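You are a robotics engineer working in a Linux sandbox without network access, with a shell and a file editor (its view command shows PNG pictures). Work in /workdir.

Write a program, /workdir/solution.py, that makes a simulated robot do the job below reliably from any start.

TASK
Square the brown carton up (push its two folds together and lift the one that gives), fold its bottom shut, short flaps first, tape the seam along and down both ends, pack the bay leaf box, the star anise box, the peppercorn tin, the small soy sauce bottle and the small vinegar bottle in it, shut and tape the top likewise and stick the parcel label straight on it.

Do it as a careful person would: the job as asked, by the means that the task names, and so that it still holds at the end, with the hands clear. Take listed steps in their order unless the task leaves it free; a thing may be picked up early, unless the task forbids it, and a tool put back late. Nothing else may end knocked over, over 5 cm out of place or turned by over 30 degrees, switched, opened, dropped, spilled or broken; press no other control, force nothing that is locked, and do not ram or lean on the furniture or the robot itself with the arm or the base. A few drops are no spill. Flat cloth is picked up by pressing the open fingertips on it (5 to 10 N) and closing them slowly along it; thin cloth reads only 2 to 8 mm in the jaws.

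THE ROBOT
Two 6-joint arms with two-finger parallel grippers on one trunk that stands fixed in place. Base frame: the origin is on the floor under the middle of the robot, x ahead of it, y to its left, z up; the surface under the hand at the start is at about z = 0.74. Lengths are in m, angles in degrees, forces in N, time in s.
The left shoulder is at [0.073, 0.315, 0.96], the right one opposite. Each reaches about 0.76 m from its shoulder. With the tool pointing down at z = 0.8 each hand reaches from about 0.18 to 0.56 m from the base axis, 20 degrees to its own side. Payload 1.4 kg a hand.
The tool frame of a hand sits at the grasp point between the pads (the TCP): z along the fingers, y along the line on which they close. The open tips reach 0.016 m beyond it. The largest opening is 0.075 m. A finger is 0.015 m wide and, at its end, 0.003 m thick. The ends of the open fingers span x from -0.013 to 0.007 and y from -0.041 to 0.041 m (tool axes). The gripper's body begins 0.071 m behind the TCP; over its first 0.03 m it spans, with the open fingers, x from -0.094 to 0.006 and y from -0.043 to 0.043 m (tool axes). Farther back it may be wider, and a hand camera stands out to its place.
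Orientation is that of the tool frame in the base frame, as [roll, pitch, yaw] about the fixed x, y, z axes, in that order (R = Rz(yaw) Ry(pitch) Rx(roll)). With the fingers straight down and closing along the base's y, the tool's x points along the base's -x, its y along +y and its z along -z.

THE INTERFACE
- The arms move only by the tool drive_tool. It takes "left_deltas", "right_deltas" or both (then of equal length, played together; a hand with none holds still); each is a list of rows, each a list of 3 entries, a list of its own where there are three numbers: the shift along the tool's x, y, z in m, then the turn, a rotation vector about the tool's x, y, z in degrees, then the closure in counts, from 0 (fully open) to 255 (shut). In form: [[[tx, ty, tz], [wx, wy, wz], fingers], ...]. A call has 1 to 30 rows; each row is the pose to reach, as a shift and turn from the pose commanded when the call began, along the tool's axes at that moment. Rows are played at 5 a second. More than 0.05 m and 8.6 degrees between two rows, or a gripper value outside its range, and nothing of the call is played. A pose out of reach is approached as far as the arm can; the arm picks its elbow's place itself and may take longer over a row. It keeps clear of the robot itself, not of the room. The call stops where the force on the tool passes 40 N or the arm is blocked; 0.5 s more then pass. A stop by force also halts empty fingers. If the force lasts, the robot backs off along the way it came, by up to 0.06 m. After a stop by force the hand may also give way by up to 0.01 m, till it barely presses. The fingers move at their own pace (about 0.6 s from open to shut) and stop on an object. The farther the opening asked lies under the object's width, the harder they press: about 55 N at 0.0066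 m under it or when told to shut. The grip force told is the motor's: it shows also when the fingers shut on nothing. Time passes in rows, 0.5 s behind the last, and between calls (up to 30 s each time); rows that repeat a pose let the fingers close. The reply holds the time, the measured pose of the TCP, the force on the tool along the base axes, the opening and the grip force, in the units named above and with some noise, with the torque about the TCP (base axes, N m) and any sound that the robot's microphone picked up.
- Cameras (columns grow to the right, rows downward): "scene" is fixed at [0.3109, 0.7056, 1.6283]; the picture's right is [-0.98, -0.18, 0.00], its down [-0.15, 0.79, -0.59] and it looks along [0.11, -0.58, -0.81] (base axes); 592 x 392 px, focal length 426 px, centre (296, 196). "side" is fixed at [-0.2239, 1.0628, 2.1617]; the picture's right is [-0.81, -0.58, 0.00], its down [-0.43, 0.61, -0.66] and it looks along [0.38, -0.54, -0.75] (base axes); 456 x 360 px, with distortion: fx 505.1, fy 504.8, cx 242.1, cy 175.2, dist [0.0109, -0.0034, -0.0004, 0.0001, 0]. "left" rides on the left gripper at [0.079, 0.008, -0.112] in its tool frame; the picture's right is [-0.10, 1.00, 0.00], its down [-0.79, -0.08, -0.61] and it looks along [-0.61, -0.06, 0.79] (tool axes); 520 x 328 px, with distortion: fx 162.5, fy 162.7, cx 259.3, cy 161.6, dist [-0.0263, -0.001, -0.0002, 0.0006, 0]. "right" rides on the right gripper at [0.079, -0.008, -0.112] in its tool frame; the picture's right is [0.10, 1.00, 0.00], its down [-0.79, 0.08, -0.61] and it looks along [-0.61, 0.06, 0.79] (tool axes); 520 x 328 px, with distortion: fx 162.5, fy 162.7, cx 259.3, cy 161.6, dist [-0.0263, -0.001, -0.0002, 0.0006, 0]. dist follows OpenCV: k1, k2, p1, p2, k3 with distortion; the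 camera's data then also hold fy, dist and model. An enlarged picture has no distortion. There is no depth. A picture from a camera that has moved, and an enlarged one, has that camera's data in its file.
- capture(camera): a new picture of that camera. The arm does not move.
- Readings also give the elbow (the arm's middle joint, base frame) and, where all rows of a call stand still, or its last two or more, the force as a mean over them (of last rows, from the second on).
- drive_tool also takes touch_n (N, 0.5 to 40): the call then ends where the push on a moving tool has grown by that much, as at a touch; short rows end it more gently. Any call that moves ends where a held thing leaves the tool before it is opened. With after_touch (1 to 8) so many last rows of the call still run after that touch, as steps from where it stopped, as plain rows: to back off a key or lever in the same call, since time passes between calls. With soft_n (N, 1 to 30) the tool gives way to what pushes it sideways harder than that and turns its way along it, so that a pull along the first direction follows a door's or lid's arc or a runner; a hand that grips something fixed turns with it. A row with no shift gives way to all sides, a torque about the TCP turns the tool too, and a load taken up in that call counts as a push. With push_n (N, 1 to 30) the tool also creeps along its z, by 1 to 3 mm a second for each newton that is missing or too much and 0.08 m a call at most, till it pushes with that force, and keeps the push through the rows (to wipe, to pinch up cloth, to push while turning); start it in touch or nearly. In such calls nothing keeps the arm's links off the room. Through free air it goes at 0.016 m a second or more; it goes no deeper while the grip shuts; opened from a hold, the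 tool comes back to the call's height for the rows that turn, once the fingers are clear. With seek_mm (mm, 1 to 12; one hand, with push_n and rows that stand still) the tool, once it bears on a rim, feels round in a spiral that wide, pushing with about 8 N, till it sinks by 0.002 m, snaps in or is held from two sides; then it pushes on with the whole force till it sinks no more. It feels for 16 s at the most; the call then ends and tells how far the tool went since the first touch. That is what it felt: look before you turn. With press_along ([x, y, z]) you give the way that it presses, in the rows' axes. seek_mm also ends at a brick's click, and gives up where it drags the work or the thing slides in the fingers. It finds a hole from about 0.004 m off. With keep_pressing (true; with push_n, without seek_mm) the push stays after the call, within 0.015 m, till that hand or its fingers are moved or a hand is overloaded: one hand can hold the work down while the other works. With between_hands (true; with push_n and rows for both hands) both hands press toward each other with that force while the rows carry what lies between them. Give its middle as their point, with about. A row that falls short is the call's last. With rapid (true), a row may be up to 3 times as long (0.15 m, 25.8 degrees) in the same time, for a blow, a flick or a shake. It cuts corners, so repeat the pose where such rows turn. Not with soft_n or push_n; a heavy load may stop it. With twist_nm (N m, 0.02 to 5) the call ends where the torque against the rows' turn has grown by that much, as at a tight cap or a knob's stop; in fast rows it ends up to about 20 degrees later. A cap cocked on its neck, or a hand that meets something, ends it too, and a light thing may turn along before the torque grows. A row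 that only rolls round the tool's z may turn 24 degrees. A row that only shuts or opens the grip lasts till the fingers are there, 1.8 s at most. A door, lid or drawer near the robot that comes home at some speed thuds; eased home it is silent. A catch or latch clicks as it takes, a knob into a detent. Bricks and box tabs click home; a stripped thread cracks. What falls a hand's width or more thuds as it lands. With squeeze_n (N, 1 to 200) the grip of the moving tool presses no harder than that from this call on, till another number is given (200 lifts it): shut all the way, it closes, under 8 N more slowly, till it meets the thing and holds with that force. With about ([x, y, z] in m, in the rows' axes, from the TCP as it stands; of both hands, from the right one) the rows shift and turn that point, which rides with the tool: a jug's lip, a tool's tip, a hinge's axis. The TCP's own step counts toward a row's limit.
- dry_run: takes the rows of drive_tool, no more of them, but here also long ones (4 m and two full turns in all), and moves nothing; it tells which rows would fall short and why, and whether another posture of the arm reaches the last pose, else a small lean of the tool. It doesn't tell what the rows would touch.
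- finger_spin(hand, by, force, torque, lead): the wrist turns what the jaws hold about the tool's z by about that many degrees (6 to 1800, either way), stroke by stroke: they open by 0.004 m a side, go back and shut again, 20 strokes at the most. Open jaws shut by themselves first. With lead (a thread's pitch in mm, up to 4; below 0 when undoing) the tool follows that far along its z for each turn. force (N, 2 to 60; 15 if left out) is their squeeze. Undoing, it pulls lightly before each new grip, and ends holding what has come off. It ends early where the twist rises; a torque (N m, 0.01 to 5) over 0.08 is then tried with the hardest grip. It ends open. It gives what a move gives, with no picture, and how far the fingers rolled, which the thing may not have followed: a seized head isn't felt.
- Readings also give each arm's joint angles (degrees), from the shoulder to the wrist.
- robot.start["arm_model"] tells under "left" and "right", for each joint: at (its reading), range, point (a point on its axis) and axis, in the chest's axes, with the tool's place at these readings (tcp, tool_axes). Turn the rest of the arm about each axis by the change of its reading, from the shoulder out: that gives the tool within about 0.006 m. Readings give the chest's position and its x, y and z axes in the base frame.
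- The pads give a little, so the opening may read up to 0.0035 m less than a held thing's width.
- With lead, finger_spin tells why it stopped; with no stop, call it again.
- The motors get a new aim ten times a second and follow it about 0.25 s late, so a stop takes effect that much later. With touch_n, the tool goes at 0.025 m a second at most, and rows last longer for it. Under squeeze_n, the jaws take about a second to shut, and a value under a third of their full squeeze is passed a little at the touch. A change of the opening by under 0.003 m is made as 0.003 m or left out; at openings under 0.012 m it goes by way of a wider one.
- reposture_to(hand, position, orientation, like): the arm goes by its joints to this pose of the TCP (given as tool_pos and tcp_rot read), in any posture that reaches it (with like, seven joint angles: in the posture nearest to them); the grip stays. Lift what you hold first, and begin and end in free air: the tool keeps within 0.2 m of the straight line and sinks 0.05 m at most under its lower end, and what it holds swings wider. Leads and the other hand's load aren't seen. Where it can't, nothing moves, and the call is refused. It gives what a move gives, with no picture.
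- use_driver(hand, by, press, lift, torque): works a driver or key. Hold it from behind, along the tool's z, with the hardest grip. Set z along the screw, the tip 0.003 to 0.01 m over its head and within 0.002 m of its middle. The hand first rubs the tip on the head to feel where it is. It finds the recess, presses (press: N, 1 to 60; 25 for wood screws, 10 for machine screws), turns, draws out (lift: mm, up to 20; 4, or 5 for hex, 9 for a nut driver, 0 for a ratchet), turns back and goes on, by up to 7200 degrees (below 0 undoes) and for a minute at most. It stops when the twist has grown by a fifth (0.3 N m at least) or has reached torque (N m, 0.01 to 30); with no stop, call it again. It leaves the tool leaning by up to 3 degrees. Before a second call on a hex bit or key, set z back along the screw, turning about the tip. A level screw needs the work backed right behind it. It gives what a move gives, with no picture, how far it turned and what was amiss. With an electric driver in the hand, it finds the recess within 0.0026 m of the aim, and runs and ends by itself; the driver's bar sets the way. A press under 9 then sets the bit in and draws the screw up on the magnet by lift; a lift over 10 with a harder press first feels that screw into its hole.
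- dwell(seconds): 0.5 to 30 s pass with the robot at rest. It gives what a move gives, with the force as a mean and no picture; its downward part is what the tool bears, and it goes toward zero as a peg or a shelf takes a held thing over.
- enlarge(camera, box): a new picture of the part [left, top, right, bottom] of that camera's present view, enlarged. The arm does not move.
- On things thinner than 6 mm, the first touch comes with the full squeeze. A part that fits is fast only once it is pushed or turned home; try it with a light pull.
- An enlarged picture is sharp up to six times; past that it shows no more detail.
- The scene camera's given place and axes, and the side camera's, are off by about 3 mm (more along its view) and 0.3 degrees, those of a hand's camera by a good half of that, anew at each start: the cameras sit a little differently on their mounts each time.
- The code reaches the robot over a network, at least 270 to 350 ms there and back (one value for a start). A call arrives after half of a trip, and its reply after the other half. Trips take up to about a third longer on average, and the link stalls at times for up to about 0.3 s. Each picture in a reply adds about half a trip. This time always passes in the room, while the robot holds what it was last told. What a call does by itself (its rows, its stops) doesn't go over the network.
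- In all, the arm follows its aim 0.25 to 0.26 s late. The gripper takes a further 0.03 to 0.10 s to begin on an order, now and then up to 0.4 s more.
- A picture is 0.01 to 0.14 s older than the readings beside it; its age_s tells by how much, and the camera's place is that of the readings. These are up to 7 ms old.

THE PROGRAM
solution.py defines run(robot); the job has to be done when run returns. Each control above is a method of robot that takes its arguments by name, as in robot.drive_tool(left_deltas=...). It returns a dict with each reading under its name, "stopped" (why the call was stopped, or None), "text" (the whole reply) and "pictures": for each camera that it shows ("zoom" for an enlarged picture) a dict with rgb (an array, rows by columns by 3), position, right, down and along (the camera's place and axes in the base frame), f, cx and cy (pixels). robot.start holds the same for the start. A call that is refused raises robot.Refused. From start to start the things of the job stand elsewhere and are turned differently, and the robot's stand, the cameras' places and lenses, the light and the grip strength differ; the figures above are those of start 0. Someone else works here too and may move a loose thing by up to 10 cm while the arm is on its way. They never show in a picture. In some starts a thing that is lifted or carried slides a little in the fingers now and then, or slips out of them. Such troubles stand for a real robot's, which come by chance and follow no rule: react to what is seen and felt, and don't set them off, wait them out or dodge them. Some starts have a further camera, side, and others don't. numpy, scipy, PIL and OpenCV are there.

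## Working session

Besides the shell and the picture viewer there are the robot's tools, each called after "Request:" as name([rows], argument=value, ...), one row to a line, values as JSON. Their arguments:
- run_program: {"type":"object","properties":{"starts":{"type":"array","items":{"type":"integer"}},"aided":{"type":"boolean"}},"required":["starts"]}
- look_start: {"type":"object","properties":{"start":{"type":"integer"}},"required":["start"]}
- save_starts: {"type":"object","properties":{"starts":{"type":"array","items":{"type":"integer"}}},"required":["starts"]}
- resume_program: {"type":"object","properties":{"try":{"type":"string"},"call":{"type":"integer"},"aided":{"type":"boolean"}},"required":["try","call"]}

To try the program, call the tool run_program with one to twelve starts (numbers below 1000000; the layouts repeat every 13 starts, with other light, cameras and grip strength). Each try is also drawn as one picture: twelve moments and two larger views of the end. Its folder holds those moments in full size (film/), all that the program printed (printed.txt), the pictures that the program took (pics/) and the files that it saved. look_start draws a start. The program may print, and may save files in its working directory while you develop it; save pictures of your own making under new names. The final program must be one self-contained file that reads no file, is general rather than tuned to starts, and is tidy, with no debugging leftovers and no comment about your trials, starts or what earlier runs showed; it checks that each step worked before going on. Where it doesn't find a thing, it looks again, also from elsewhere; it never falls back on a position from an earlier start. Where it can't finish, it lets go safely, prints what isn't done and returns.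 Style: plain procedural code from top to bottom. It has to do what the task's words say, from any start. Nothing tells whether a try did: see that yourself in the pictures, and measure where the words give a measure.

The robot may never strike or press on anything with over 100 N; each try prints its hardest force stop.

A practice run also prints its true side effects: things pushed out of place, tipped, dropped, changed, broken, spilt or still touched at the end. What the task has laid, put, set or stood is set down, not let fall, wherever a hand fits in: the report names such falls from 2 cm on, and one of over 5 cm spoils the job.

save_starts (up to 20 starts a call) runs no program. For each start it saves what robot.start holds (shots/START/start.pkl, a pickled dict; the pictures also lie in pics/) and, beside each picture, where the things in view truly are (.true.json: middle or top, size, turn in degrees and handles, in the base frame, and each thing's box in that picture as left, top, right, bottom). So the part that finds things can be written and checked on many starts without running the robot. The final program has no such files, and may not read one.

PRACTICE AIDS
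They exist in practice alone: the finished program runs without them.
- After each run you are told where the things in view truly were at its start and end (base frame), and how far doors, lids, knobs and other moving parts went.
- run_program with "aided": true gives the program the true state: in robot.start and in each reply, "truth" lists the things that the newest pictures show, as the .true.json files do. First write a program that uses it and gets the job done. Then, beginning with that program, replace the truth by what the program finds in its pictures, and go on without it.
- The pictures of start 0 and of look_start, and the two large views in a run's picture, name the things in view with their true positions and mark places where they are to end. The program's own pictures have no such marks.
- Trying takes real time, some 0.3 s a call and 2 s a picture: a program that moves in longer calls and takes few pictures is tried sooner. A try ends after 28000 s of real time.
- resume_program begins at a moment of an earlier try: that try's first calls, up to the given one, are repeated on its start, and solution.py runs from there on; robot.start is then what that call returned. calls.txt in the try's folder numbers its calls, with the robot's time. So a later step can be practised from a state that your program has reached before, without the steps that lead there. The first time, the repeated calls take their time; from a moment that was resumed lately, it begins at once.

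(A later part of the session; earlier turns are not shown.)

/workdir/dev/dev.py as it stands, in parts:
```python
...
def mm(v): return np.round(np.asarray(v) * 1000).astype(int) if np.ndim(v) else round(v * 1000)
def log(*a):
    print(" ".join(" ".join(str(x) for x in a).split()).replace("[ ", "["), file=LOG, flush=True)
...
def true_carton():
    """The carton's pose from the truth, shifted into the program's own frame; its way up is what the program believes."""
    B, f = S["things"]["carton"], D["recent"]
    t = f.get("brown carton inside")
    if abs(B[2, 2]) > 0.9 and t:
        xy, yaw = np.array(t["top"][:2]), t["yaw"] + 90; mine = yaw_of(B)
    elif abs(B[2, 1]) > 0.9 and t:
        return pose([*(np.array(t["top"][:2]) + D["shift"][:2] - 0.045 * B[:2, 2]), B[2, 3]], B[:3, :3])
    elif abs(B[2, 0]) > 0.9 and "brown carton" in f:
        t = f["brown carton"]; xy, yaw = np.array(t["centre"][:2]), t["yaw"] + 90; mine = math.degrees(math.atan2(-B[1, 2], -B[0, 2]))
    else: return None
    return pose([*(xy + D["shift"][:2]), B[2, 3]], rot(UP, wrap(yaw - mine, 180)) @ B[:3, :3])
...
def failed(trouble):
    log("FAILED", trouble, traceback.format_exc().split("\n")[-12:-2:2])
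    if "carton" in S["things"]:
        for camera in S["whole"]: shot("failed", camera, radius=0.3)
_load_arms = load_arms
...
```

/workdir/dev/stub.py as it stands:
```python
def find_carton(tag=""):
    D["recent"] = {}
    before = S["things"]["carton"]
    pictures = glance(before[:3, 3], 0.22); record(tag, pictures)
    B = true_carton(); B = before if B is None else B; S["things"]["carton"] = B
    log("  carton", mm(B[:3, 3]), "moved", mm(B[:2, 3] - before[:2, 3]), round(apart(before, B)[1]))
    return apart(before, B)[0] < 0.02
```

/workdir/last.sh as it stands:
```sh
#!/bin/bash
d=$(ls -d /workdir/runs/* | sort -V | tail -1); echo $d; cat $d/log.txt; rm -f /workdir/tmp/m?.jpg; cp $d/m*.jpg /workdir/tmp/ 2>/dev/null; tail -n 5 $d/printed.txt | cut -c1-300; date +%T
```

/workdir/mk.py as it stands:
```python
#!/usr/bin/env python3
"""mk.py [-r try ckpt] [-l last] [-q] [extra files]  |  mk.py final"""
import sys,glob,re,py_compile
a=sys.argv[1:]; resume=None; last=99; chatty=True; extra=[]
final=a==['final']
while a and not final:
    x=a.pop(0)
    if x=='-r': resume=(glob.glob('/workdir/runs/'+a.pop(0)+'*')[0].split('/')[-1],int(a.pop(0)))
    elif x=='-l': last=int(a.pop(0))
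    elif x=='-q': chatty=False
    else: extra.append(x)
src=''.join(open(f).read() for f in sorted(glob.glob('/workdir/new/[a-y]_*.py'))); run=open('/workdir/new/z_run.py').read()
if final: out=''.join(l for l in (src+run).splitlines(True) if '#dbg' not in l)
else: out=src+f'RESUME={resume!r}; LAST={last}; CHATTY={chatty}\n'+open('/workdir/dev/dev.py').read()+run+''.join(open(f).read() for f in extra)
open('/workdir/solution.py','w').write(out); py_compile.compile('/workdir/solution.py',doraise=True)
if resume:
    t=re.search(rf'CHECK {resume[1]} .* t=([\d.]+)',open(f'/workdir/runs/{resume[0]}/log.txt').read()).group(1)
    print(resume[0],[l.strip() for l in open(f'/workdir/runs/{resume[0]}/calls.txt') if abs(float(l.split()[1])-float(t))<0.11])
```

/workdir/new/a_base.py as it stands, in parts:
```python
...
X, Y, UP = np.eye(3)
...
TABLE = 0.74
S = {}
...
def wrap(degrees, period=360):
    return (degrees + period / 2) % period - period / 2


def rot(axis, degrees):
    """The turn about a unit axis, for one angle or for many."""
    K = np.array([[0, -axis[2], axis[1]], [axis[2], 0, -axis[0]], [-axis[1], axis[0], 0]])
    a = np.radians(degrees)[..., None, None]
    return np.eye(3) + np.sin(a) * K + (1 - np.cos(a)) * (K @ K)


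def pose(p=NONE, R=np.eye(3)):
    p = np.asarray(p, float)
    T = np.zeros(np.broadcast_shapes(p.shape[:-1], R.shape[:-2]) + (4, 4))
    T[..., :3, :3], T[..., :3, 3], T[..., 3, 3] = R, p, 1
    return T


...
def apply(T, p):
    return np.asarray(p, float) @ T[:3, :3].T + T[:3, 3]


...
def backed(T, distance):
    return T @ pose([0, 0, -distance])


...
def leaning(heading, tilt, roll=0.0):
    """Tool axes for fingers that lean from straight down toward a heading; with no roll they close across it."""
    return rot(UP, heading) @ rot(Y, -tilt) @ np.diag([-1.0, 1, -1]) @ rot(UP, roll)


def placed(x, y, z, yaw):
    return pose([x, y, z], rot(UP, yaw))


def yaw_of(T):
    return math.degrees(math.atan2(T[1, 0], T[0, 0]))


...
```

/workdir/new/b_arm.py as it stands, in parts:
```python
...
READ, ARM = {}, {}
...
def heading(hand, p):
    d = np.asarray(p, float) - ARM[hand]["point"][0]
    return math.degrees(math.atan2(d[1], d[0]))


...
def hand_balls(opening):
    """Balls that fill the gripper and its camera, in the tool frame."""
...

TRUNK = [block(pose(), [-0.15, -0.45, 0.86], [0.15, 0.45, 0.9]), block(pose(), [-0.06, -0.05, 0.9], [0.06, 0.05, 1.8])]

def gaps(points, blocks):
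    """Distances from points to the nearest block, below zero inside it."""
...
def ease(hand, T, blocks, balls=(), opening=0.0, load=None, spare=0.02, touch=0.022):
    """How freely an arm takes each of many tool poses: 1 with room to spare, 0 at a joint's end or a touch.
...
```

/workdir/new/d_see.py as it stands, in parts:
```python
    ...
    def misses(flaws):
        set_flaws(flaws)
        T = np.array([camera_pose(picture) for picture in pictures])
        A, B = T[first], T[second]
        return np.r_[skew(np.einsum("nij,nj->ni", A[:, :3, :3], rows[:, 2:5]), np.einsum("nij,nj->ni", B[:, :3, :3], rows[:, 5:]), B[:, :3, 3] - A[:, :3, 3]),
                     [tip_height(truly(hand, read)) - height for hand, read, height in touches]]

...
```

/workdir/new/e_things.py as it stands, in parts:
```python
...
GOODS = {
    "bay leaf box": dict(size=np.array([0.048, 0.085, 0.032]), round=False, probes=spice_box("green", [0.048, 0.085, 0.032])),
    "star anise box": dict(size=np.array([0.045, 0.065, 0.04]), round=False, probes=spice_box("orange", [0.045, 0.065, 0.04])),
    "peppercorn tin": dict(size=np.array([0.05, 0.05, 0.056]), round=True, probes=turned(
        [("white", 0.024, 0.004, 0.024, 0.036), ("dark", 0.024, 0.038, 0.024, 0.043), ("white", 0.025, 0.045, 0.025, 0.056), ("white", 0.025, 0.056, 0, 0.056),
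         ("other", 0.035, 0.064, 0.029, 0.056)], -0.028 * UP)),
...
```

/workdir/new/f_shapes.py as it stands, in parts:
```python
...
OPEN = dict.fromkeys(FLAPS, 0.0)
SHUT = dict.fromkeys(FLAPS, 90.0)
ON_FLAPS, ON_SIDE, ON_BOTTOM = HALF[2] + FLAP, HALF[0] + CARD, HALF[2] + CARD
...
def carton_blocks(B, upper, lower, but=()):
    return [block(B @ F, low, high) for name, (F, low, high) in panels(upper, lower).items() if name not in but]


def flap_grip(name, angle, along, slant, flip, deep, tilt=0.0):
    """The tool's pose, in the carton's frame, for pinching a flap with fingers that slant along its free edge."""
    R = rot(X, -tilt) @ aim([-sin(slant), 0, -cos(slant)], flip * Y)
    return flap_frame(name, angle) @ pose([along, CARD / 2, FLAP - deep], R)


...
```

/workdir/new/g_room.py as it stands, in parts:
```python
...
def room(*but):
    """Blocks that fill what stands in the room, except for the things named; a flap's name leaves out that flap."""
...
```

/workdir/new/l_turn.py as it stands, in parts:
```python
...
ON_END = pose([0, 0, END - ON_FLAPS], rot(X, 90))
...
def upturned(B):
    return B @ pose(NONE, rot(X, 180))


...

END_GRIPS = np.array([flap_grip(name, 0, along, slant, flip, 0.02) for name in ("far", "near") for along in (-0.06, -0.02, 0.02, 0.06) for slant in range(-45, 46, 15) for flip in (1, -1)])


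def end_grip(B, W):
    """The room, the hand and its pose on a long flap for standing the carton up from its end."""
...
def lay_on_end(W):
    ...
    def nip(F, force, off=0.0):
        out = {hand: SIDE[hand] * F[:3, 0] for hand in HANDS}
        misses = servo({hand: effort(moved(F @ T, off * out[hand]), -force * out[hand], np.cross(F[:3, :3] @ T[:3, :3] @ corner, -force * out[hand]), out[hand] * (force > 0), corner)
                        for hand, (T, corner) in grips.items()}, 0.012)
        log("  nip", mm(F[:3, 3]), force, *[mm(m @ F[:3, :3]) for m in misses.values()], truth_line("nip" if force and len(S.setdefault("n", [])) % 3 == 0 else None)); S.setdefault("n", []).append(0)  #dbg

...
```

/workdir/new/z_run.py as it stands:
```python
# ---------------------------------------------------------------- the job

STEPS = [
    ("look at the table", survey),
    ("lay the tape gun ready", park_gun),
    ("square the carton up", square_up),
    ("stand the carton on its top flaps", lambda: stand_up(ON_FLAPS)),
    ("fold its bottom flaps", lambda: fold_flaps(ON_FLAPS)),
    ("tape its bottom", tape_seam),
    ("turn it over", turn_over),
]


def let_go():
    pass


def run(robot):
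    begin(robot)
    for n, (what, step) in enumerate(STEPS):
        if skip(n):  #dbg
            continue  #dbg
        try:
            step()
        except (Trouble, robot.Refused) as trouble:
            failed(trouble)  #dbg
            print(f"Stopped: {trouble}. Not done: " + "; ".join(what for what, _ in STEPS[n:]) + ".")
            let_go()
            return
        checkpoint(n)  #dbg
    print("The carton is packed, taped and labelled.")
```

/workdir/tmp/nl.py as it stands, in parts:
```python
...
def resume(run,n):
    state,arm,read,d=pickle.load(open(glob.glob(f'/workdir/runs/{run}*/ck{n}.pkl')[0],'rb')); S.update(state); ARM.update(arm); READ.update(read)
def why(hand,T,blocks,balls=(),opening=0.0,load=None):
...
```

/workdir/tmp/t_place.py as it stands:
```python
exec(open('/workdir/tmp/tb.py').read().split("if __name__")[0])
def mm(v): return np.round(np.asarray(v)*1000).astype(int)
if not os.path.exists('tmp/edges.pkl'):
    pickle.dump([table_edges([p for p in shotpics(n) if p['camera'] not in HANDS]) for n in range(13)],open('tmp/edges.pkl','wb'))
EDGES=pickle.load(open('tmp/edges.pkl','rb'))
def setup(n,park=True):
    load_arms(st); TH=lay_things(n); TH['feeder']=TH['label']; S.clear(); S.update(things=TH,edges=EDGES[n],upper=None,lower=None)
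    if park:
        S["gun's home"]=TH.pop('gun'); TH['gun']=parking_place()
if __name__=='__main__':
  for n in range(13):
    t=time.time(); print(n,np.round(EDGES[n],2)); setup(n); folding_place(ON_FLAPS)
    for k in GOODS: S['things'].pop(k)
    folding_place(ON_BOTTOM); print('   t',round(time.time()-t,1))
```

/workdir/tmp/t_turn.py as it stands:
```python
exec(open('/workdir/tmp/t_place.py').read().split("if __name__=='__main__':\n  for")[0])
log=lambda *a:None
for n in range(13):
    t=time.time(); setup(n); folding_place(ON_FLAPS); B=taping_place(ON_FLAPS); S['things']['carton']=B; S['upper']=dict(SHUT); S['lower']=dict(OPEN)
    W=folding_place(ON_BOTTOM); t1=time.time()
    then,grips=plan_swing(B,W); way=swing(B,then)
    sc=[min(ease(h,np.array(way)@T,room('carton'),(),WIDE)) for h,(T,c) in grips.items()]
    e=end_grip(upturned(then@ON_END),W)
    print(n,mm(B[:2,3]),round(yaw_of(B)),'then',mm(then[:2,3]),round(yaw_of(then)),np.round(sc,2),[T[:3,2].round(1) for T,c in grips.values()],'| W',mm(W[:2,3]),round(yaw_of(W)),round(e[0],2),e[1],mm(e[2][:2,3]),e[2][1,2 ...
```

```bash
cd /workdir; ./last.sh | sed 's/B:[a-z0-9,]* //' | cut -c1-170
```

```text
/workdir/runs/079_start0
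carton [470 -88 866] moved [6 -3] 2
place [0.515 -0.097] 5 score 0.46
place [0.478 -0.147] 5 score 0.33
place [0.49 -0.135] 80 score 0.75
carton [470 -88 866] moved [0 0] 0
nip [404 -47 899] 0 [1 0 7] [1 0 2] c=[470 -88 911] y=58 t=90 lw=90 T:f1,b0
nip [404 -47 899] 0 [0 0 -1] [-5 3 -5] c=[470 -88 911] y=58 t=90 lw=90 T:f1,b0
nip [404 -47 899] 0 [0 0 -3] [0 -1 0] c=[470 -88 911] y=58 t=90 lw=90 T:f1,b0
nip [404 -47 899] 3 [-3 0 -3] [4 -2 5] c=[470 -88 911] y=58 t=90 lw=90 T:l0,b0
nip [404 -47 899] 8 [-5 2 -3] [6 -3 5] c=[471 -87 911] y=59 t=90 lw=90 T:l0,b1
nip [404 -47 918] 8 [-6 7 -9] [5 -2 -7] c=[469 -85 918] y=60 t=88 lw=90 T:l0,b1
nip [404 -47 938] 8 [-6 -1 -2] [4 0 -1] c=[469 -91 931] y=56 t=88 lw=90 T:l0,f0,b1
nip [404 -47 957] 8 [-5 -2 2] [5 1 -2] c=[468 -91 941] y=56 t=87 lw=90 T:l0,f0,b1
nip [404 -47 977] 8 [-5 -2 2] [5 1 -2] c=[465 -88 946] y=56 t=87 lw=90 T:l0,f0,b1
nip [404 -47 996] 8 [-5 0 -1] [5 1 -1] c=[450 -80 939] y=54 t=90 lw=90 T:l0,f0,b1
nip [391 -69 996] 8 [-5 -6 8] [5 6 1] c=[432 -93 935] y=60 t=88 lw=90 T:l0,f0,b1
nip [378 -91 996] 8 [-5 3 0] [5 -1 2] c=[421 -108 932] y=67 t=92 lw=90 T:l0,f0,b1
nip [365 -113 996] 8 [-4 0 -1] [6 1 1] c=[411 -126 931] y=72 t=92 lw=90 T:l0,f0,b1
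nip [393 -118 982] 8 [-5 8 2] [5 0 0] c=[435 -126 918] y=79 t=90 lw=90 T:l0,f0,b1
nip [421 -123 977] 8 [-5 -3 4] [5 -1 0] c=[464 -133 911] y=77 t=90 lw=90 T:l0,f0,b1
nip [447 -127 969] 8 [-6 1 5] [5 -1 0] c=[482 -136 900] y=78 t=90 lw=90 T:l0,f0,b1
nip [473 -132 958] 8 [-6 -1 0] [5 1 0] c=[435 -204 876] y=65 t=92 lw=90 T:l0,r2,f0,b1
nip [497 -136 944] 8 [-7 -1 0] [6 1 2] c=[451 -208 867] y=35 t=93 lw=90 T:l0,r2,f0,b1
nip [519 -140 928] 8 [-7 -3 11] [6 2 2] c=[468 -205 854] y=215 t=90 lw=90 T:l0,f0,b1
nip [519 -140 928] 3 [-4 -2 2] [4 -1 2] c=[471 -207 854] y=163 t=90 lw=90 T:l0,f0,b1
nip [519 -140 928] 0 [-3 3 -16] [2 -4 0] c=[471 -207 853] y=167 t=90 lw=90 T:l0,f0,b1
nip [519 -140 928] 0 [-2 -1 -7] [2 -1 -1] c=[471 -207 853] y=167 t=90 lw=90 T:l0,f0,b1
carton [490 -135 854] moved [0 0] 0
end grip right 0.75 [-77 20 106] [0. 0.707 -0.707]
carton [490 -135 854] moved [0 0] 0
pinch ('right', 0.0, array([1, 1, 4])) c=[519 -206 853] y=175 t=90 lw=90 T:l23,r1,f0,b1
travel right room 0.14
carton [490 -135 854] moved [0 0] 0
pinch ('right', 0.0, array([2, 1, 0])) c=[519 -206 853] y=175 t=90 lw=90 T:l23,r1,f0,b1
travel right room 0.14
carton [490 -135 854] moved [0 0] 0
pinch ('right', 0.0, array([0, 0, 1])) c=[519 -206 853] y=175 t=90 lw=90 T:l22,r1,f0,b1
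travel right room 0.15
carton [490 -135 854] moved [0 0] 0
pinch ('right', 0.0, array([1, 1, -1])) c=[519 -206 853] y=175 t=90 lw=90 T:l22,r1,f0,b1
travel right room 0.11
carton [490 -135 854] moved [0 0] 0
pinch ('right', 0.0, array([2, 0, 1])) c=[519 -206 853] y=175 t=90 lw=90 T:l22,r1,f0,b1
FAILED a flap of the carton could not be gripped [' step()', ' File "solution.py", line 1664, in turn_over', ' ~~~~~~~~~~~~~~^^^', ' pinch({hand: grip}, 55)', ' File "sol
Stopped: a flap of the carton could not be gripped. Not done: turn it over.
20:59:51
```

View /workdir/tmp/m0.jpg

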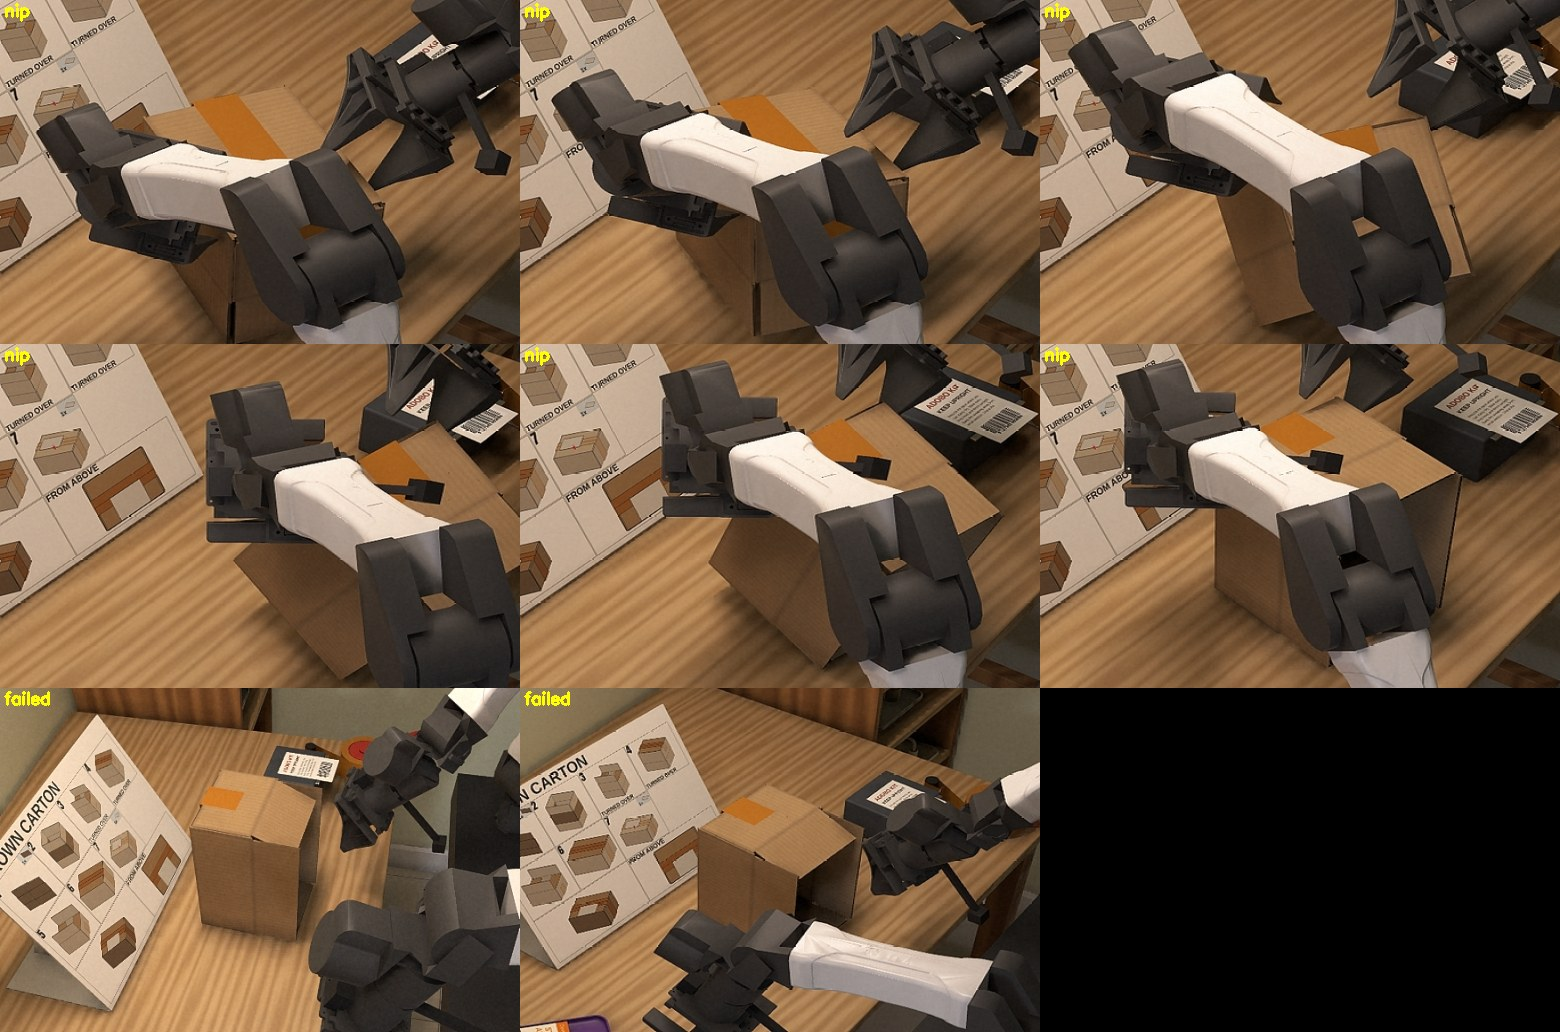

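```bash
cd /workdir; python - <<'EOF'
p='/workdir/new/l_turn.py'; s=open(p).read()
s=s.replace('''END_GRIPS = np.array([flap_grip(name, 0, along, slant, flip, 0.02) for name in ("far", "near") for along in (-0.06, -0.02, 0.02, 0.06) for slant in range(-45, 46, 15) for flip in (1, -1)])
''','''def end_grips():
    """Poses on the open carton's long flaps at which the hand keeps clear of the other flaps."""
    grips, own = [], hand_balls(0.045)
    for name, along, slant, flip in itertools.product(("far", "near"), np.arange(-0.06, 0.07, 0.02), range(-40, 41, 10), (1, -1)):
        T = flap_grip(name, 0, along, slant, flip, 0.02)
        if (gaps(apply(T, own[:, :3]), carton_blocks(pose(), OPEN, SHUT, [name])) - own[:, 3]).min() > 0.02:
            grips.append(T)
    return np.array(grips)


END_GRIPS = end_grips()
''')
open(p,'w').write(s)
EOF
sed -i 's/for n in range(13):/for n in (0,3,4,7,8,11):/' tmp/t_turn.py; time python tmp/t_turn.py;  ./mk.py -r 077 5 dev/stub.py; grep -n "capture\|enlarge\|dwell" runs/079_start0/calls.txt | tail -3
```

```text
0 [ 490 -148] 45 then [465 -10] 100 [0.85 0.84] [array([-0.7, -0.7, -0.3]), array([ 0.7, -0.4, -0.6])] | W [503 -97] 5 0.71 right [-77  40] 0.5 t 1
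3 [453 -97] 55 then [440 190] 100 [1.  0.8] [array([-0.5, -0.5, -0.6]), array([ 0.5, -0.5, -0.6])] | W [503 -97] 5 0.67 right [-77  60] 0.5 t 1
4 [ 440 -160] 45 then [465  90] 90 [0.94 0.81] [array([-0.6, -0.6, -0.5]), array([ 0.5, -0.5, -0.6])] | W [ 465 -135] 0 0.68 right [-77  20] 0.34 t 1
7 [465   3] 70 then [465  90] 80 [1. 1.] [array([-0.5, -0.5, -0.6]), array([ 0.7, -0.2, -0.6])] | W [ 465 -135] 0 0.57 right [-77  60] 0.5 t 1
8 [ 478 -135] 45 then [415 -85] 80 [0.84 0.88] [array([-0.7, -0.7, -0.3]), array([ 0.7, -0.2, -0.6])] | W [ 478 -110] 0 0.46 right [-77 -60] 0.64 t 1
11 [465 -60] 60 then [465  65] 100 [0.97 0.89] [array([-0.5, -0.5, -0.6]), array([ 0.7, -0.4, -0.6])] | W [503 -97] 5 0.67 right [-77  20] 0.34 t 1
077_start0 ['387 797.4 s dwell']
502:502 940.4 s capture
505:505 944.5 s enlarge
506:506 945.1 s enlarge
real	0m40.072s
user	0m51.235s
sys	0m0.908s
```

```bash
cd /workdir; python - <<'EOF'
p='/workdir/dev/dev.py'; s=open(p).read()
s=s.replace('''    elif abs(B[2, 1]) > 0.9 and t:
        return pose([*(np.array(t["top"][:2]) + D["shift"][:2] - 0.045 * B[:2, 2]), B[2, 3]], B[:3, :3])
''','''    elif abs(B[2, 1]) > 0.9 and "brown carton" in f:
        t = f["brown carton"]; yaw, mine = t["yaw"], yaw_of(B)
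        xy = min((np.array(t["centre"][:2]) + s * 0.0768 * rot(UP, yaw)[:2, 0] for s in (1, -1)), key=lambda p: np.linalg.norm(p - B[:2, 3]))
''')
open(p,'w').write(s)
p='/workdir/new/l_turn.py'; s=open(p).read()
a=s.index('        log("  nip"'); b=s.index('\n',a)
s=s[:a]+'        if max(np.abs(m).max() for m in misses.values()) > 0.012: log("  nip", mm(F[:3, 3]), force, *[mm(m @ F[:3, :3]) for m in misses.values()])  #dbg'+s[b:]
open(p,'w').write(s)
EOF
./mk.py -r 077 5 dev/stub.py
```

```text
077_start0 ['387 797.4 s dwell']
```

Request:
resume_program(try="077_start0", call=387, aided=true)

```text
start 0: the program ran to its end; ended at 864 s after 40 calls; force stops 0; side effects: none; picture: runs/080_start0/film.png
truly, at the start (base frame, m): brown carton middle [0.419, 0.047, 0.742], turned -91.0 degrees; bay leaf box middle [0.67, 0.404, 0.76], turned 139.0 degrees; brown carton inside top [0.375, 0.048, 0.818], turned -91.0 degrees; star anise box middle [0.585, 0.306, 0.764], turned 139.0 degrees; peppercorn tin middle [0.497, 0.33, 0.772], turned 139.0 degrees; small soy sauce bottle middle [0.633, 0.49, 0.784], turned 139.0 degrees; small vinegar bottle middle [0.564, 0.41, 0.784], turned 139.0 degrees; parcel label middle [0.461, -0.459, 0.815], turned -94.0 degrees; label feeder middle [0.487, -0.461, 0.777], turned -94.0 degrees; red tape gun middle [0.469, -0.287, 0.769], turned -4.0 degrees; brown carton right bottom flap middle [0.33, -0.136, 0.744], turned to -0.0 degrees (shut 90.0, open 0.0); brown carton back bottom flap middle [0.327, -0.101, 0.751], turned to 0.0 degrees (shut 90.0, open 0.0); brown carton back wall middle [0.416, -0.103, 0.751], turned to 178.0 degrees (shut 90.0, open 0.0); brown carton back top flap middle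 [0.504, -0.105, 0.751], turned to 0.0 degrees (shut 90.0, open 0.0)
truly, at the end (base frame, m): brown carton middle [0.483, -0.112, 0.853], turned 78.0 degrees; bay leaf box middle [0.67, 0.404, 0.76], turned 139.0 degrees; brown carton inside top [0.543, -0.046, 0.854], turned 78.0 degrees; star anise box middle [0.585, 0.306, 0.764], turned 139.0 degrees; peppercorn tin middle [0.497, 0.33, 0.772], turned 139.0 degrees; small soy sauce bottle middle [0.633, 0.49, 0.784], turned 139.0 degrees; small vinegar bottle middle [0.564, 0.41, 0.784], turned 139.0 degrees; parcel label middle [0.461, -0.459, 0.815], turned -94.0 degrees; brown carton front top flap middle [0.396, -0.094, 0.853], turned to 0.3 degrees (shut 90.0, open 0.0); brown carton left top flap middle [0.416, -0.02, 0.965], turned to 0.2 degrees (shut 90.0, open 0.0); brown carton right top flap middle [0.416, -0.019, 0.743], turned to 1.2 degrees (shut 90.0, open 0.0); brown carton back top flap middle [0.428, 0.056, 0.854], turned to 0.5 degrees (shut 90.0, open 0.0); brown carton left wall middle [0.499, -0.038, 0.965], turned to 89.6 degrees (shut 90.0, open 0.0); brown carton front bottom flap middle [0.54, -0.085, 0.854], turned to 90.1 degrees (shut 90.0, open 0.0); brown carton right wall middle [0.499, -0.036, 0.742], turned to 89.6 degrees (shut 90.0, open 0.0); brown carton back wall middle [0.515, 0.038, 0.854], turned to 90.4 degrees (shut 90.0, open 0.0)
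truly, parts that move: brown carton right bottom flap turns from 90 (shut) to 0 (open) degrees: -0 at the start, -0 to 89.8 on the way, 89.8 at the end; brown carton back bottom flap turns from 90 (shut) to 0 (open) degrees: 0 at the start, 0 to 89.9 on the way, 89.9 at the end; brown carton back wall turns from 90 (shut) to 0 (open) degrees: 178 at the start, 90.4 to 178 on the way, 90.4 at the end; brown carton back top flap turns from 90 (shut) to 0 (open) degrees: 0 at the start, 0 to 0.5 on the way, 0.5 at the end; brown carton left wall turns from 90 (shut) to 0 (open) degrees: 89.6 at the start, 89.6 to 89.6 on the way, 89.6 at the end; brown carton left bottom flap turns from 90 (shut) to 0 (open) degrees: 91.6 at the start, 90.3 to 91.6 on the way, 90.3 at the end; brown carton left top flap turns from 90 (shut) to 0 (open) degrees: 0.1 at the start, 0.1 to 0.2 on the way, 0.2 at the end; brown carton front bottom flap turns from 90 (shut) to 0 (open) degrees: 90.2 at the start, 90.1 to 90.2 on the way, 90.1 at the end
Stopped: the arm stopped (out of reach). Not done: turn it over.
```

```bash
cd /workdir; ./last.sh | cut -c1-170
```

```text
/workdir/runs/080_start0
carton [470 -88 866] moved [6 -3] 2
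place [0.515 -0.097] 5 score 0.46
place [0.478 -0.147] 5 score 0.33
place [0.49 -0.035] 80 score 0.69
carton [470 -88 866] moved [0 0] 0
nip [519 -40 928] 0 [-4 2 -13] [2 2 -9]
carton [490 -37 854] moved [0 -2] 2
end grip right 0.69 [-77 20 106] [0. 0.342 -0.94 ]
FAILED the arm stopped (out of reach) [' pinch({hand: grip}, 55)', ' File "solution.py", line 1340, in pinch', ' ~~~~~~^^^^^^^^^^^^^^^^^^^^^^^^^^^^^^^^^^^^^^^^^^^^^^^^^^^
Stopped: the arm stopped (out of reach). Not done: turn it over.
21:03:52
```

```bash
cd /workdir; python - <<'EOF'
p='/workdir/dev/dev.py'; s=open(p).read()
s=s.replace('''    if "carton" in S["things"]:
        for camera''','''    log("  last:", [l[:260] for l in S["reply"]["text"].split("\\n") if "reach" in l or "stop" in l or "joint" in l])
    if "carton" in S["things"]:
        for camera''')
open(p,'w').write(s)
EOF
tail -5 runs/080_start0/calls.txt; ls runs/080_start0 runs/080_start0/film; cat > tmp/t1.py <<'EOF'
exec(open('/workdir/tmp/nl.py').read()); resume('077',5)
B=upturned(placed(0.49,-0.037,TABLE+ON_FLAPS,78)@ON_END); S['things']['carton']=B; S['upper']=dict(OPEN); S['lower']=dict(SHUT)
W=placed(0.515,-0.097,TABLE+ON_BOTTOM,5); sc,h,g=end_grip(B,W)
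for T in (B@g,backed(B@g,0.06)): print(T[:3,3],T[:3,:3].T.round(2),why(h,T,room(),opening=0.045))
print(READ['right']['low'],READ['right']['high'])
EOF
python tmp/t1.py
```

```text
423 851.8 s drive_tool
424 859.9 s drive_tool
425 863.0 s drive_tool
426 863.5 s enlarge
427 864.1 s enlarge
runs/080_start0:
calls.txt
film
film.png
log.txt
m0.jpg
pics
printed.txt
rec01.pkl
rec02.pkl
rec03.pkl
solution.py

runs/080_start0/film:
00_796s.png
01_796s.png
02_796s.png
03_839s.png
04_839s.png
05_839s.png
06_839s.png
07_839s.png
08_839s.png
09_864s.png
10_864s.png
11_864s.png
[ 0.37  -0.09   0.834] [[-0.33  0.07 -0.94]
 [ 0.21  0.98  0.  ]
 [ 0.92 -0.2  -0.34]] q=[ 55.  22. 143. -35. 151.  41.] room=27 block19:19@[-80  10 -86] block13:30@[-76  36 -62] block0:41@[  85    0 -119]
[ 0.315 -0.078  0.854] [[-0.33  0.07 -0.94]
 [ 0.21  0.98  0.  ]
 [ 0.92 -0.2  -0.34]] q=[ 66.  14. 142.  -9. 158.  60.] room=20 block26:25@[ -44    0 -170] block19:28@[-9 24 14] block27:54@link2
[-148.  -88.    2.  -88.    2. -118.] [173. 118. 175.  88. 178. 118.]
```

View /workdir/tmp/m0.jpg

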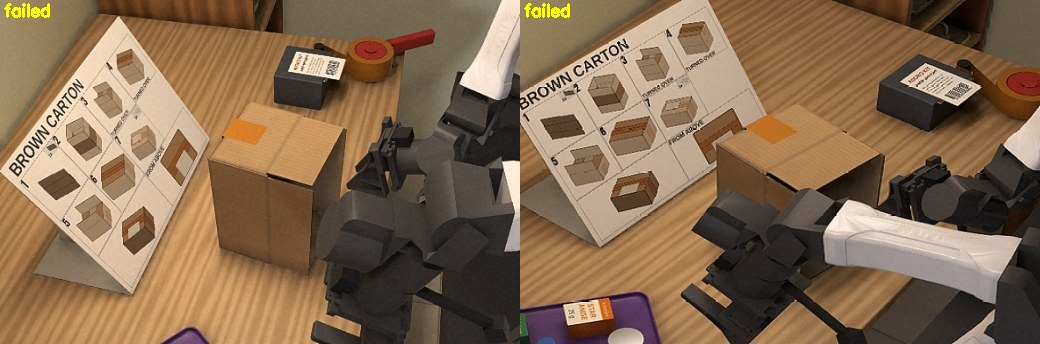

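```bash
cd /workdir; cat > solution.py <<'EOF'
def run(robot):
    print(robot.start["text"][:1500])
EOF
```

```text
(no output)
```

Request:
resume_program(try="080_start0", call=425)

```text
start 0: the program ran to its end; ended at 863 s after 0 calls; force stops 0; side effects: none; picture: runs/081_start0/film.png
truly, at the start (base frame, m): brown carton middle [0.419, 0.047, 0.742], turned -91.0 degrees; bay leaf box middle [0.67, 0.404, 0.76], turned 139.0 degrees; brown carton inside top [0.375, 0.048, 0.818], turned -91.0 degrees; star anise box middle [0.585, 0.306, 0.764], turned 139.0 degrees; peppercorn tin middle [0.497, 0.33, 0.772], turned 139.0 degrees; small soy sauce bottle middle [0.633, 0.49, 0.784], turned 139.0 degrees; small vinegar bottle middle [0.564, 0.41, 0.784], turned 139.0 degrees; parcel label middle [0.461, -0.459, 0.815], turned -94.0 degrees; label feeder middle [0.487, -0.461, 0.777], turned -94.0 degrees; red tape gun middle [0.469, -0.287, 0.769], turned -4.0 degrees; brown carton right bottom flap middle [0.33, -0.136, 0.744], turned to -0.0 degrees (shut 90.0, open 0.0); brown carton back bottom flap middle [0.327, -0.101, 0.751], turned to 0.0 degrees (shut 90.0, open 0.0); brown carton back wall middle [0.416, -0.103, 0.751], turned to 178.0 degrees (shut 90.0, open 0.0); brown carton back top flap middle [0.504, -0.105, 0.751], turned to 0.0 degrees (shut 90.0, open 0.0)
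truly, at the end (base frame, m): brown carton middle [0.483, -0.112, 0.853], turned 78.0 degrees; bay leaf box middle [0.67, 0.404, 0.76], turned 139.0 degrees; brown carton inside top [0.543, -0.046, 0.854], turned 78.0 degrees; star anise box middle [0.585, 0.306, 0.764], turned 139.0 degrees; peppercorn tin middle [0.497, 0.33, 0.772], turned 139.0 degrees; small soy sauce bottle middle [0.633, 0.49, 0.784], turned 139.0 degrees; small vinegar bottle middle [0.564, 0.41, 0.784], turned 139.0 degrees; parcel label middle [0.461, -0.459, 0.815], turned -94.0 degrees; brown carton front top flap middle [0.396, -0.094, 0.853], turned to 0.3 degrees (shut 90.0, open 0.0); brown carton left top flap middle [0.416, -0.02, 0.965], turned to 0.2 degrees (shut 90.0, open 0.0); brown carton right top flap middle [0.416, -0.019, 0.743], turned to 1.2 degrees (shut 90.0, open 0.0); brown carton back top flap middle [0.428, 0.056, 0.854], turned to 0.5 degrees (shut 90.0, open 0.0); brown carton left wall middle [0.499, -0.038, 0.965], turned to 89.6 degrees (shut 90.0, open 0.0); brown carton front bottom flap middle [0.54, -0.085, 0.854], turned to 90.1 degrees (shut 90.0, open 0.0); brown carton right wall middle [0.499, -0.036, 0.742], turned to 89.6 degrees (shut 90.0, open 0.0); brown carton back wall middle [0.515, 0.038, 0.854], turned to 90.4 degrees (shut 90.0, open 0.0)
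truly, parts that move: brown carton right bottom flap turns from 90 (shut) to 0 (open) degrees: -0 at the start, -0 to -0 on the way, -0 at the end; brown carton back bottom flap turns from 90 (shut) to 0 (open) degrees: 0 at the start, 0 to 89.9 on the way, 89.9 at the end; brown carton back wall turns from 90 (shut) to 0 (open) degrees: 178 at the start, 90.4 to 178 on the way, 90.4 at the end; brown carton back top flap turns from 90 (shut) to 0 (open) degrees: 0 at the start, 0 to 0.5 on the way, 0.5 at the end; brown carton left wall turns from 90 (shut) to 0 (open) degrees: 89.6 at the start, 89.6 to 89.6 on the way, 89.6 at the end; brown carton left bottom flap turns from 90 (shut) to 0 (open) degrees: 91.6 at the start, 90.3 to 91.6 on the way, 90.3 at the end; brown carton left top flap turns from 90 (shut) to 0 (open) degrees: 0.1 at the start, 0.1 to 0.2 on the way, 0.2 at the end; brown carton front bottom flap turns from 90 (shut) to 0 (open) degrees: 90.2 at the start, 90.1 to 90.2 on the way, 90.1 at the end
time_s: 863.0
left_tool_pos: [0.2814, 0.3299, 1.0058]
left_tcp_rot: [-177.3, 26.4, -178.6]
left_contact_force: [1.9, 0.5, 1.0]
left_wrist_torque: [-0.01, -0.04, 0.01]
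left_grip_width: 0.0748
left_finger_force: 0.2
left_joint angles: [-11.2, -24.8, 0.0, 119.1, 59.9, 83.0, -8.8]
left_elbow: [-0.0289, 0.282, 1.2]
right_tool_pos: [0.3194, -0.0666, 0.8748]
right_tcp_rot: [161.0, 70.4, 148.8]
right_contact_force: [-0.5, 0.0, 2.3]
right_wrist_torque: [0.0, 0.07, 0.05]
right_grip_width: 0.0448
right_finger_force: 0.2
right_joint angles: [65.4, 11.4, 0.0, 140.9, -7.2, 157.2, 59.5]
right_elbow: [0.09, -0.2341, 1.219]
right hand out of reach, approached as far as the arm can: row 10 (row 10: the arm would meet the robot's body; short by 0.01 m and 1.0 degrees)
right joints allow a turn about the tool's z of: [60.0, 0.0]
chest position: [0.0001, -0.0, 0.9601]
chest axes: [[1.0, 0.0, 0.0], [0.0, 1.0, 0.0], [0.0, 0.0, 1.0]]
```

```bash
cd /workdir; sed -i 's/TRUNK = \[block(pose(), \[-0.15, -0.45, 0.86\], \[0.15, 0.45, 0.9\])/TRUNK = [block(pose(), [-0.15, -0.45, 0.8], [0.175, 0.45, 0.915])/' new/b_arm.py; grep -n "^TRUNK" new/b_arm.py; python tmp/t_turn.py; ./mk.py -r 077 5 dev/stub.py
```

```text
113:TRUNK = [block(pose(), [-0.15, -0.45, 0.8], [0.175, 0.45, 0.915]), block(pose(), [-0.06, -0.05, 0.9], [0.06, 0.05, 1.8])]
0 [ 490 -148] 45 then [515  65] 90 [0.85 0.84] [array([-0.7, -0.7, -0.3]), array([ 0.7, -0.4, -0.6])] | W [503 -97] 5 0.7 right [-77  40] 0.5 t 1
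3 [465 -35] 45 then [440 -10] 80 [0.82 0.94] [array([-0.6, -0.6, -0.5]), array([ 0.6, -0.6, -0.5])] | W [503 -97] 5 0.3 right [-77 -60] 0.64 t 1
4 [465 -10] 45 then [440  90] 80 [0.76 0.97] [array([-0.7, -0.7, -0.3]), array([ 0.6, -0.6, -0.5])] | W [ 465 -135] 0 0.12 right [-77 -60] 0.64 t 1
7 [465 -10] 45 then [440 -35] 80 [0.76 0.91] [array([-0.7, -0.7, -0.3]), array([ 0.6, -0.6, -0.5])] | W [ 465 -135] 0 0.34 right [-77 -60] 0.64 t 1
8 [ 478 -135] 45 then [415 140] 90 [0.84 0.88] [array([-0.7, -0.7, -0.3]), array([ 0.5, -0.5, -0.6])] | W [ 478 -110] 0 -0.31 right [-77 -60] 0.64 t 1
11 [490  65] 55 then [440 -35] 80 [0.8  0.91] [array([-0.6, -0.6, -0.5]), array([ 0.6, -0.6, -0.5])] | W [503 -97] 5 0.34 right [-77 -60] 0.64 t 1
077_start0 ['387 797.4 s dwell']
```

Request:
resume_program(try="077_start0", call=387, aided=true)

```text
start 0: the program ran to its end; ended at 893 s after 61 calls; force stops 0; side effects: none; picture: runs/082_start0/film.png
truly, at the start (base frame, m): brown carton middle [0.419, 0.047, 0.742], turned -91.0 degrees; bay leaf box middle [0.67, 0.404, 0.76], turned 139.0 degrees; brown carton inside top [0.375, 0.048, 0.818], turned -91.0 degrees; star anise box middle [0.585, 0.306, 0.764], turned 139.0 degrees; peppercorn tin middle [0.497, 0.33, 0.772], turned 139.0 degrees; small soy sauce bottle middle [0.633, 0.49, 0.784], turned 139.0 degrees; small vinegar bottle middle [0.564, 0.41, 0.784], turned 139.0 degrees; parcel label middle [0.461, -0.459, 0.815], turned -94.0 degrees; label feeder middle [0.487, -0.461, 0.777], turned -94.0 degrees; red tape gun middle [0.469, -0.287, 0.769], turned -4.0 degrees; brown carton right bottom flap middle [0.33, -0.136, 0.744], turned to -0.0 degrees (shut 90.0, open 0.0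); brown carton back bottom flap middle [0.327, -0.101, 0.751], turned to 0.0 degrees (shut 90.0, open 0.0); brown carton back wall middle [0.416, -0.103, 0.751], turned to 178.0 degrees (shut 90.0, open 0.0); brown carton back top flap middle [0.504, -0.105, 0.751], turned to 0.0 degrees (shut 90.0, open 0.0)
truly, at the end (base frame, m): brown carton middle [0.46, -0.109, 0.792], turned 97.0 degrees; bay leaf box middle [0.67, 0.404, 0.76], turned 139.0 degrees; star anise box middle [0.585, 0.306, 0.764], turned 139.0 degrees; peppercorn tin middle [0.497, 0.33, 0.772], turned 139.0 degrees; small soy sauce bottle middle [0.633, 0.49, 0.784], turned 139.0 degrees; small vinegar bottle middle [0.564, 0.41, 0.784], turned 139.0 degrees; parcel label middle [0.461, -0.459, 0.815], turned -94.0 degrees; brown carton front top flap middle [0.46, -0.109, 0.881], turned to 0.4 degrees (shut 90.0, open 0.0); brown carton right top flap middle [0.522, 0.011, 0.878], turned to 1.0 degrees (shut 90.0, open 0.0); brown carton left top flap middle [0.549, -0.198, 0.876], turned to 17.9 degrees (shut 90.0, open 0.0); brown carton back top flap middle [0.612, -0.089, 0.882], turned to 0.4 degrees (shut 90.0, open 0.0); brown carton right wall middle [0.523, 0.012, 0.793], turned to 89.6 degrees (shut 90.0, open 0.0); brown carton front bottom flap middle [0.498, -0.104, 0.742], turned to 90.0 degrees (shut 90.0, open 0.0); brown carton right bottom flap middle [0.527, -0.026, 0.746], turned to 89.7 degrees (shut 90.0, open 0.0); brown carton left wall middle [0.55, -0.21, 0.793], turned to 89.6 degrees (shut 90.0, open 0.0); brown carton back wall middle [0.613, -0.089, 0.793], turned to 90.4 degrees (shut 90.0, open 0.0)
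truly, parts that move: brown carton right bottom flap turns from 90 (shut) to 0 (open) degrees: -0 at the start, -0 to 89.8 on the way, 89.7 at the end; brown carton back bottom flap turns from 90 (shut) to 0 (open) degrees: 0 at the start, 0 to 89.9 on the way, 89.8 at the end; brown carton back wall turns from 90 (shut) to 0 (open) degrees: 178 at the start, 90.4 to 178 on the way, 90.4 at the end; brown carton back top flap turns from 90 (shut) to 0 (open) degrees: 0 at the start, 0 to 0.5 on the way, 0.4 at the end; brown carton left wall turns from 90 (shut) to 0 (open) degrees: 89.6 at the start, 89.6 to 89.6 on the way, 89.6 at the end; brown carton left bottom flap turns from 90 (shut) to 0 (open) degrees: 91.6 at the start, 90.3 to 91.6 on the way, 90.3 at the end; brown carton left top flap turns from 90 (shut) to 0 (open) degrees: 0.1 at the start, 0.1 to 17.9 on the way, 17.9 at the end; brown carton front bottom flap turns from 90 (shut) to 0 (open) degrees: 90.2 at the start, 90 to 90.2 on the way, 90 at the end
The carton is packed, taped and labelled.
```

```bash
cd /workdir; ./last.sh | cut -c1-170
```

```text
/workdir/runs/082_start0
carton [470 -88 866] moved [6 -3] 2
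place [0.515 -0.097] 5 score 0.46
place [0.478 -0.147] 5 score 0.33
place [0.49 0.065] 100 score 0.67
carton [470 -88 866] moved [0 0] 0
nip [519 70 928] 0 [-1 0 -6] [0 -1 -12]
carton [489 66 854] moved [-1 1] 3
end grip right 0.31 [-77 60 106] [0. 0.643 -0.766]
travel right room -0.02
carton [513 79 854] moved [24 13] 5
travel right room 0.17
carton [513 79 854] moved [0 0] 0
pinch ('right', 0.0027, array([2, 2, 0])) c=[579 97 855] y=91 t=90 rw=90 B:r90,f90 T:l18,r1,f2,b0
in air c=[522 -92 749] y=186 t=89 rw=90 B:r90,f90 T:l18,r1,f-2,b0
stood [515 -97 794] 5 c=[527 -99 748] y=187 t=90 lw=90 B:r90,f90 T:l18,r1,f0,b0
CHECK 6 turn it over t=892.7 cpu=6
The carton is packed, taped and labelled.
21:11:52
```

```bash
cd /workdir; cat > tmp/t_goods.py <<'EOF'
exec(open('/workdir/tmp/t_place.py').read().split("if __name__=='__main__':\n  for")[0])
log=lambda *a:None
for n in range(13):
    setup(n,False); out=[]
    for k,g in GOODS.items():
        if k not in S['things']: continue
        T=S['things'][k]; p=T[:3,3]+UP*(g['size'][2]/2-0.012); r=np.linalg.norm(p[:2]-[0.06,0.3]); res=[]
        hs=range(0,360,10) if g['round'] else ([90,270] if 'bay' in k else [0,90,180,270])
        for tilt in range(0,71,10):
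            G=np.array([pose(p,T[:3,:3]@leaning(h,tilt,roll)) for h in hs for roll in (0,180)])
            sc=ease('left',G,room(k,'carton'),(),0.07 if 'box' in k or 'tin' in k else 0.05).max()
            res.append('#' if sc>0.5 else '+' if sc>0.2 else '.')
        out.append(f"{k.split()[-2][:4]} r{r*100:.0f} {'' if g['round'] else round(wrap(yaw_of(T)+90-heading('left',p),180))} {''.join(res)}")
    print(n,np.round(EDGES[n][0],2),' | '.join(out))
EOF
python tmp/t_goods.py; python - <<'EOF'
import pickle,numpy as np
L=pickle.load(open('/workdir/tmp/L.pkl','rb'))
for n in range(13):
    P=np.array([L[n][k]['centre'][:2] for k in L[n] if any(w in k for w in('bay','anise','tin','bottle'))]); print(n,P.min(0),P.max(0),end=' ; ')
print({k:v for k,v in L[0].items() if 'bay' in k or 'soy' in k})
EOF
```

```text
0 0.27 leaf r62 39 ........ | anis r53 48 .+###+.. | pepp r44  #######. | sauc r60  ...+#### | vine r52  ########
1 0.27 leaf r51 -55 ..+#.... | anis r45 -69 ######.. | pepp r51  #######. | sauc r60  ...##### | vine r55  .#######
2 0.32 leaf r60 31 ........ | anis r50 39 +####+.. | pepp r42  #######. | sauc r60  ...##### | vine r51  ########
3 0.23 leaf r60 6 ...#.... | anis r47 7 #####+.. | pepp r42  #######. | sauc r64  ....#### | vine r53  ########
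4 0.22 leaf r56 -24 ..+#.... | anis r44 -30 ++####.. | pepp r46  #######. | sauc r63  ....###+ | vine r54  .#######
5 0.22 leaf r53 61 ..+#.... | anis r48 75 #####+.. | pepp r40  #######. | sauc r48  ######## | vine r43  ########
6 0.22 leaf r55 26 ..+#.... | anis r44 33 #####+.. | pepp r36  #######. | sauc r56  ..###### | vine r46  ########
7 0.22 leaf r36 87 .++#++.. | anis r39 67 ######.. | pepp r48  #######. | sauc r45  ######## | vine r45  ########
8 0.22 leaf r45 87 .++#.... | anis r48 71 ######.. | pepp r57  ..+####. | sauc r54  +####### | vine r55  .+######
9 0.32 leaf r56 -15 ..+#.... | anis r43 -20 ######.. | pepp r43  #######. | sauc r62  ....###+ | vine r53  ########
10 0.22 leaf r39 72 .++#+... | anis r37 -88 #####+.. | pepp r30  #######. | sauc r33  ######## | vine r29  ########
11 0.26 leaf r41 -36 .+...... | anis r52 -27 .###+... | pepp r52  #######. | sauc r33  ######## | vine r42  ########
12 0.27 leaf r48 -44 ..+#.... | anis r39 -58 .+####.. | pepp r45  #######. | sauc r56  ..###### | vine r50  ########
0 [0.497 0.306] [0.67 0.49] ; 1 [0.479 0.352] [0.653 0.535] ; 2 [0.472 0.327] [0.653 0.503] ; 3 [0.423 0.467] [0.612 0.62 ] ; 4 [0.503 0.267] [0.692 0.418] ; 5 [0.451 0.241] [0.588 0.438] ; 6 [0.423 0.263] [0.612 0.417] ; 7 [0.421 0.273] [0.506 0.483] ; 8 [0.443 0.452] [0.575 0.652] ; 9 [0.49  0.206] [0.681 0.352] ; 10 [0.349 0.233] [0.439 0.443] ; 11 [0.358 0.429] [0.568 0.52 ] ; 12 [0.439 0.319] [0.621 0.494] ; {'bay leaf box': {'name': 'bay leaf box', 'centre': [0.67, 0.404, 0.76], 'size': [0.048, 0.085, 0.032], 'yaw': 139.0, 'tilt': 0, 'foot_top_z': [0.744, 0.776], 'box': [234, 224, 261, 236]}, 'small soy sauce bottle': {'name': 'small soy sauce bottle', 'centre': [0.633, 0.49, 0.784], 'size': [0.044, 0.044, 0.081], 'yaw': 139.0, 'tilt': 0, 'foot_top_z':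 [0.744, 0.825]}}
```

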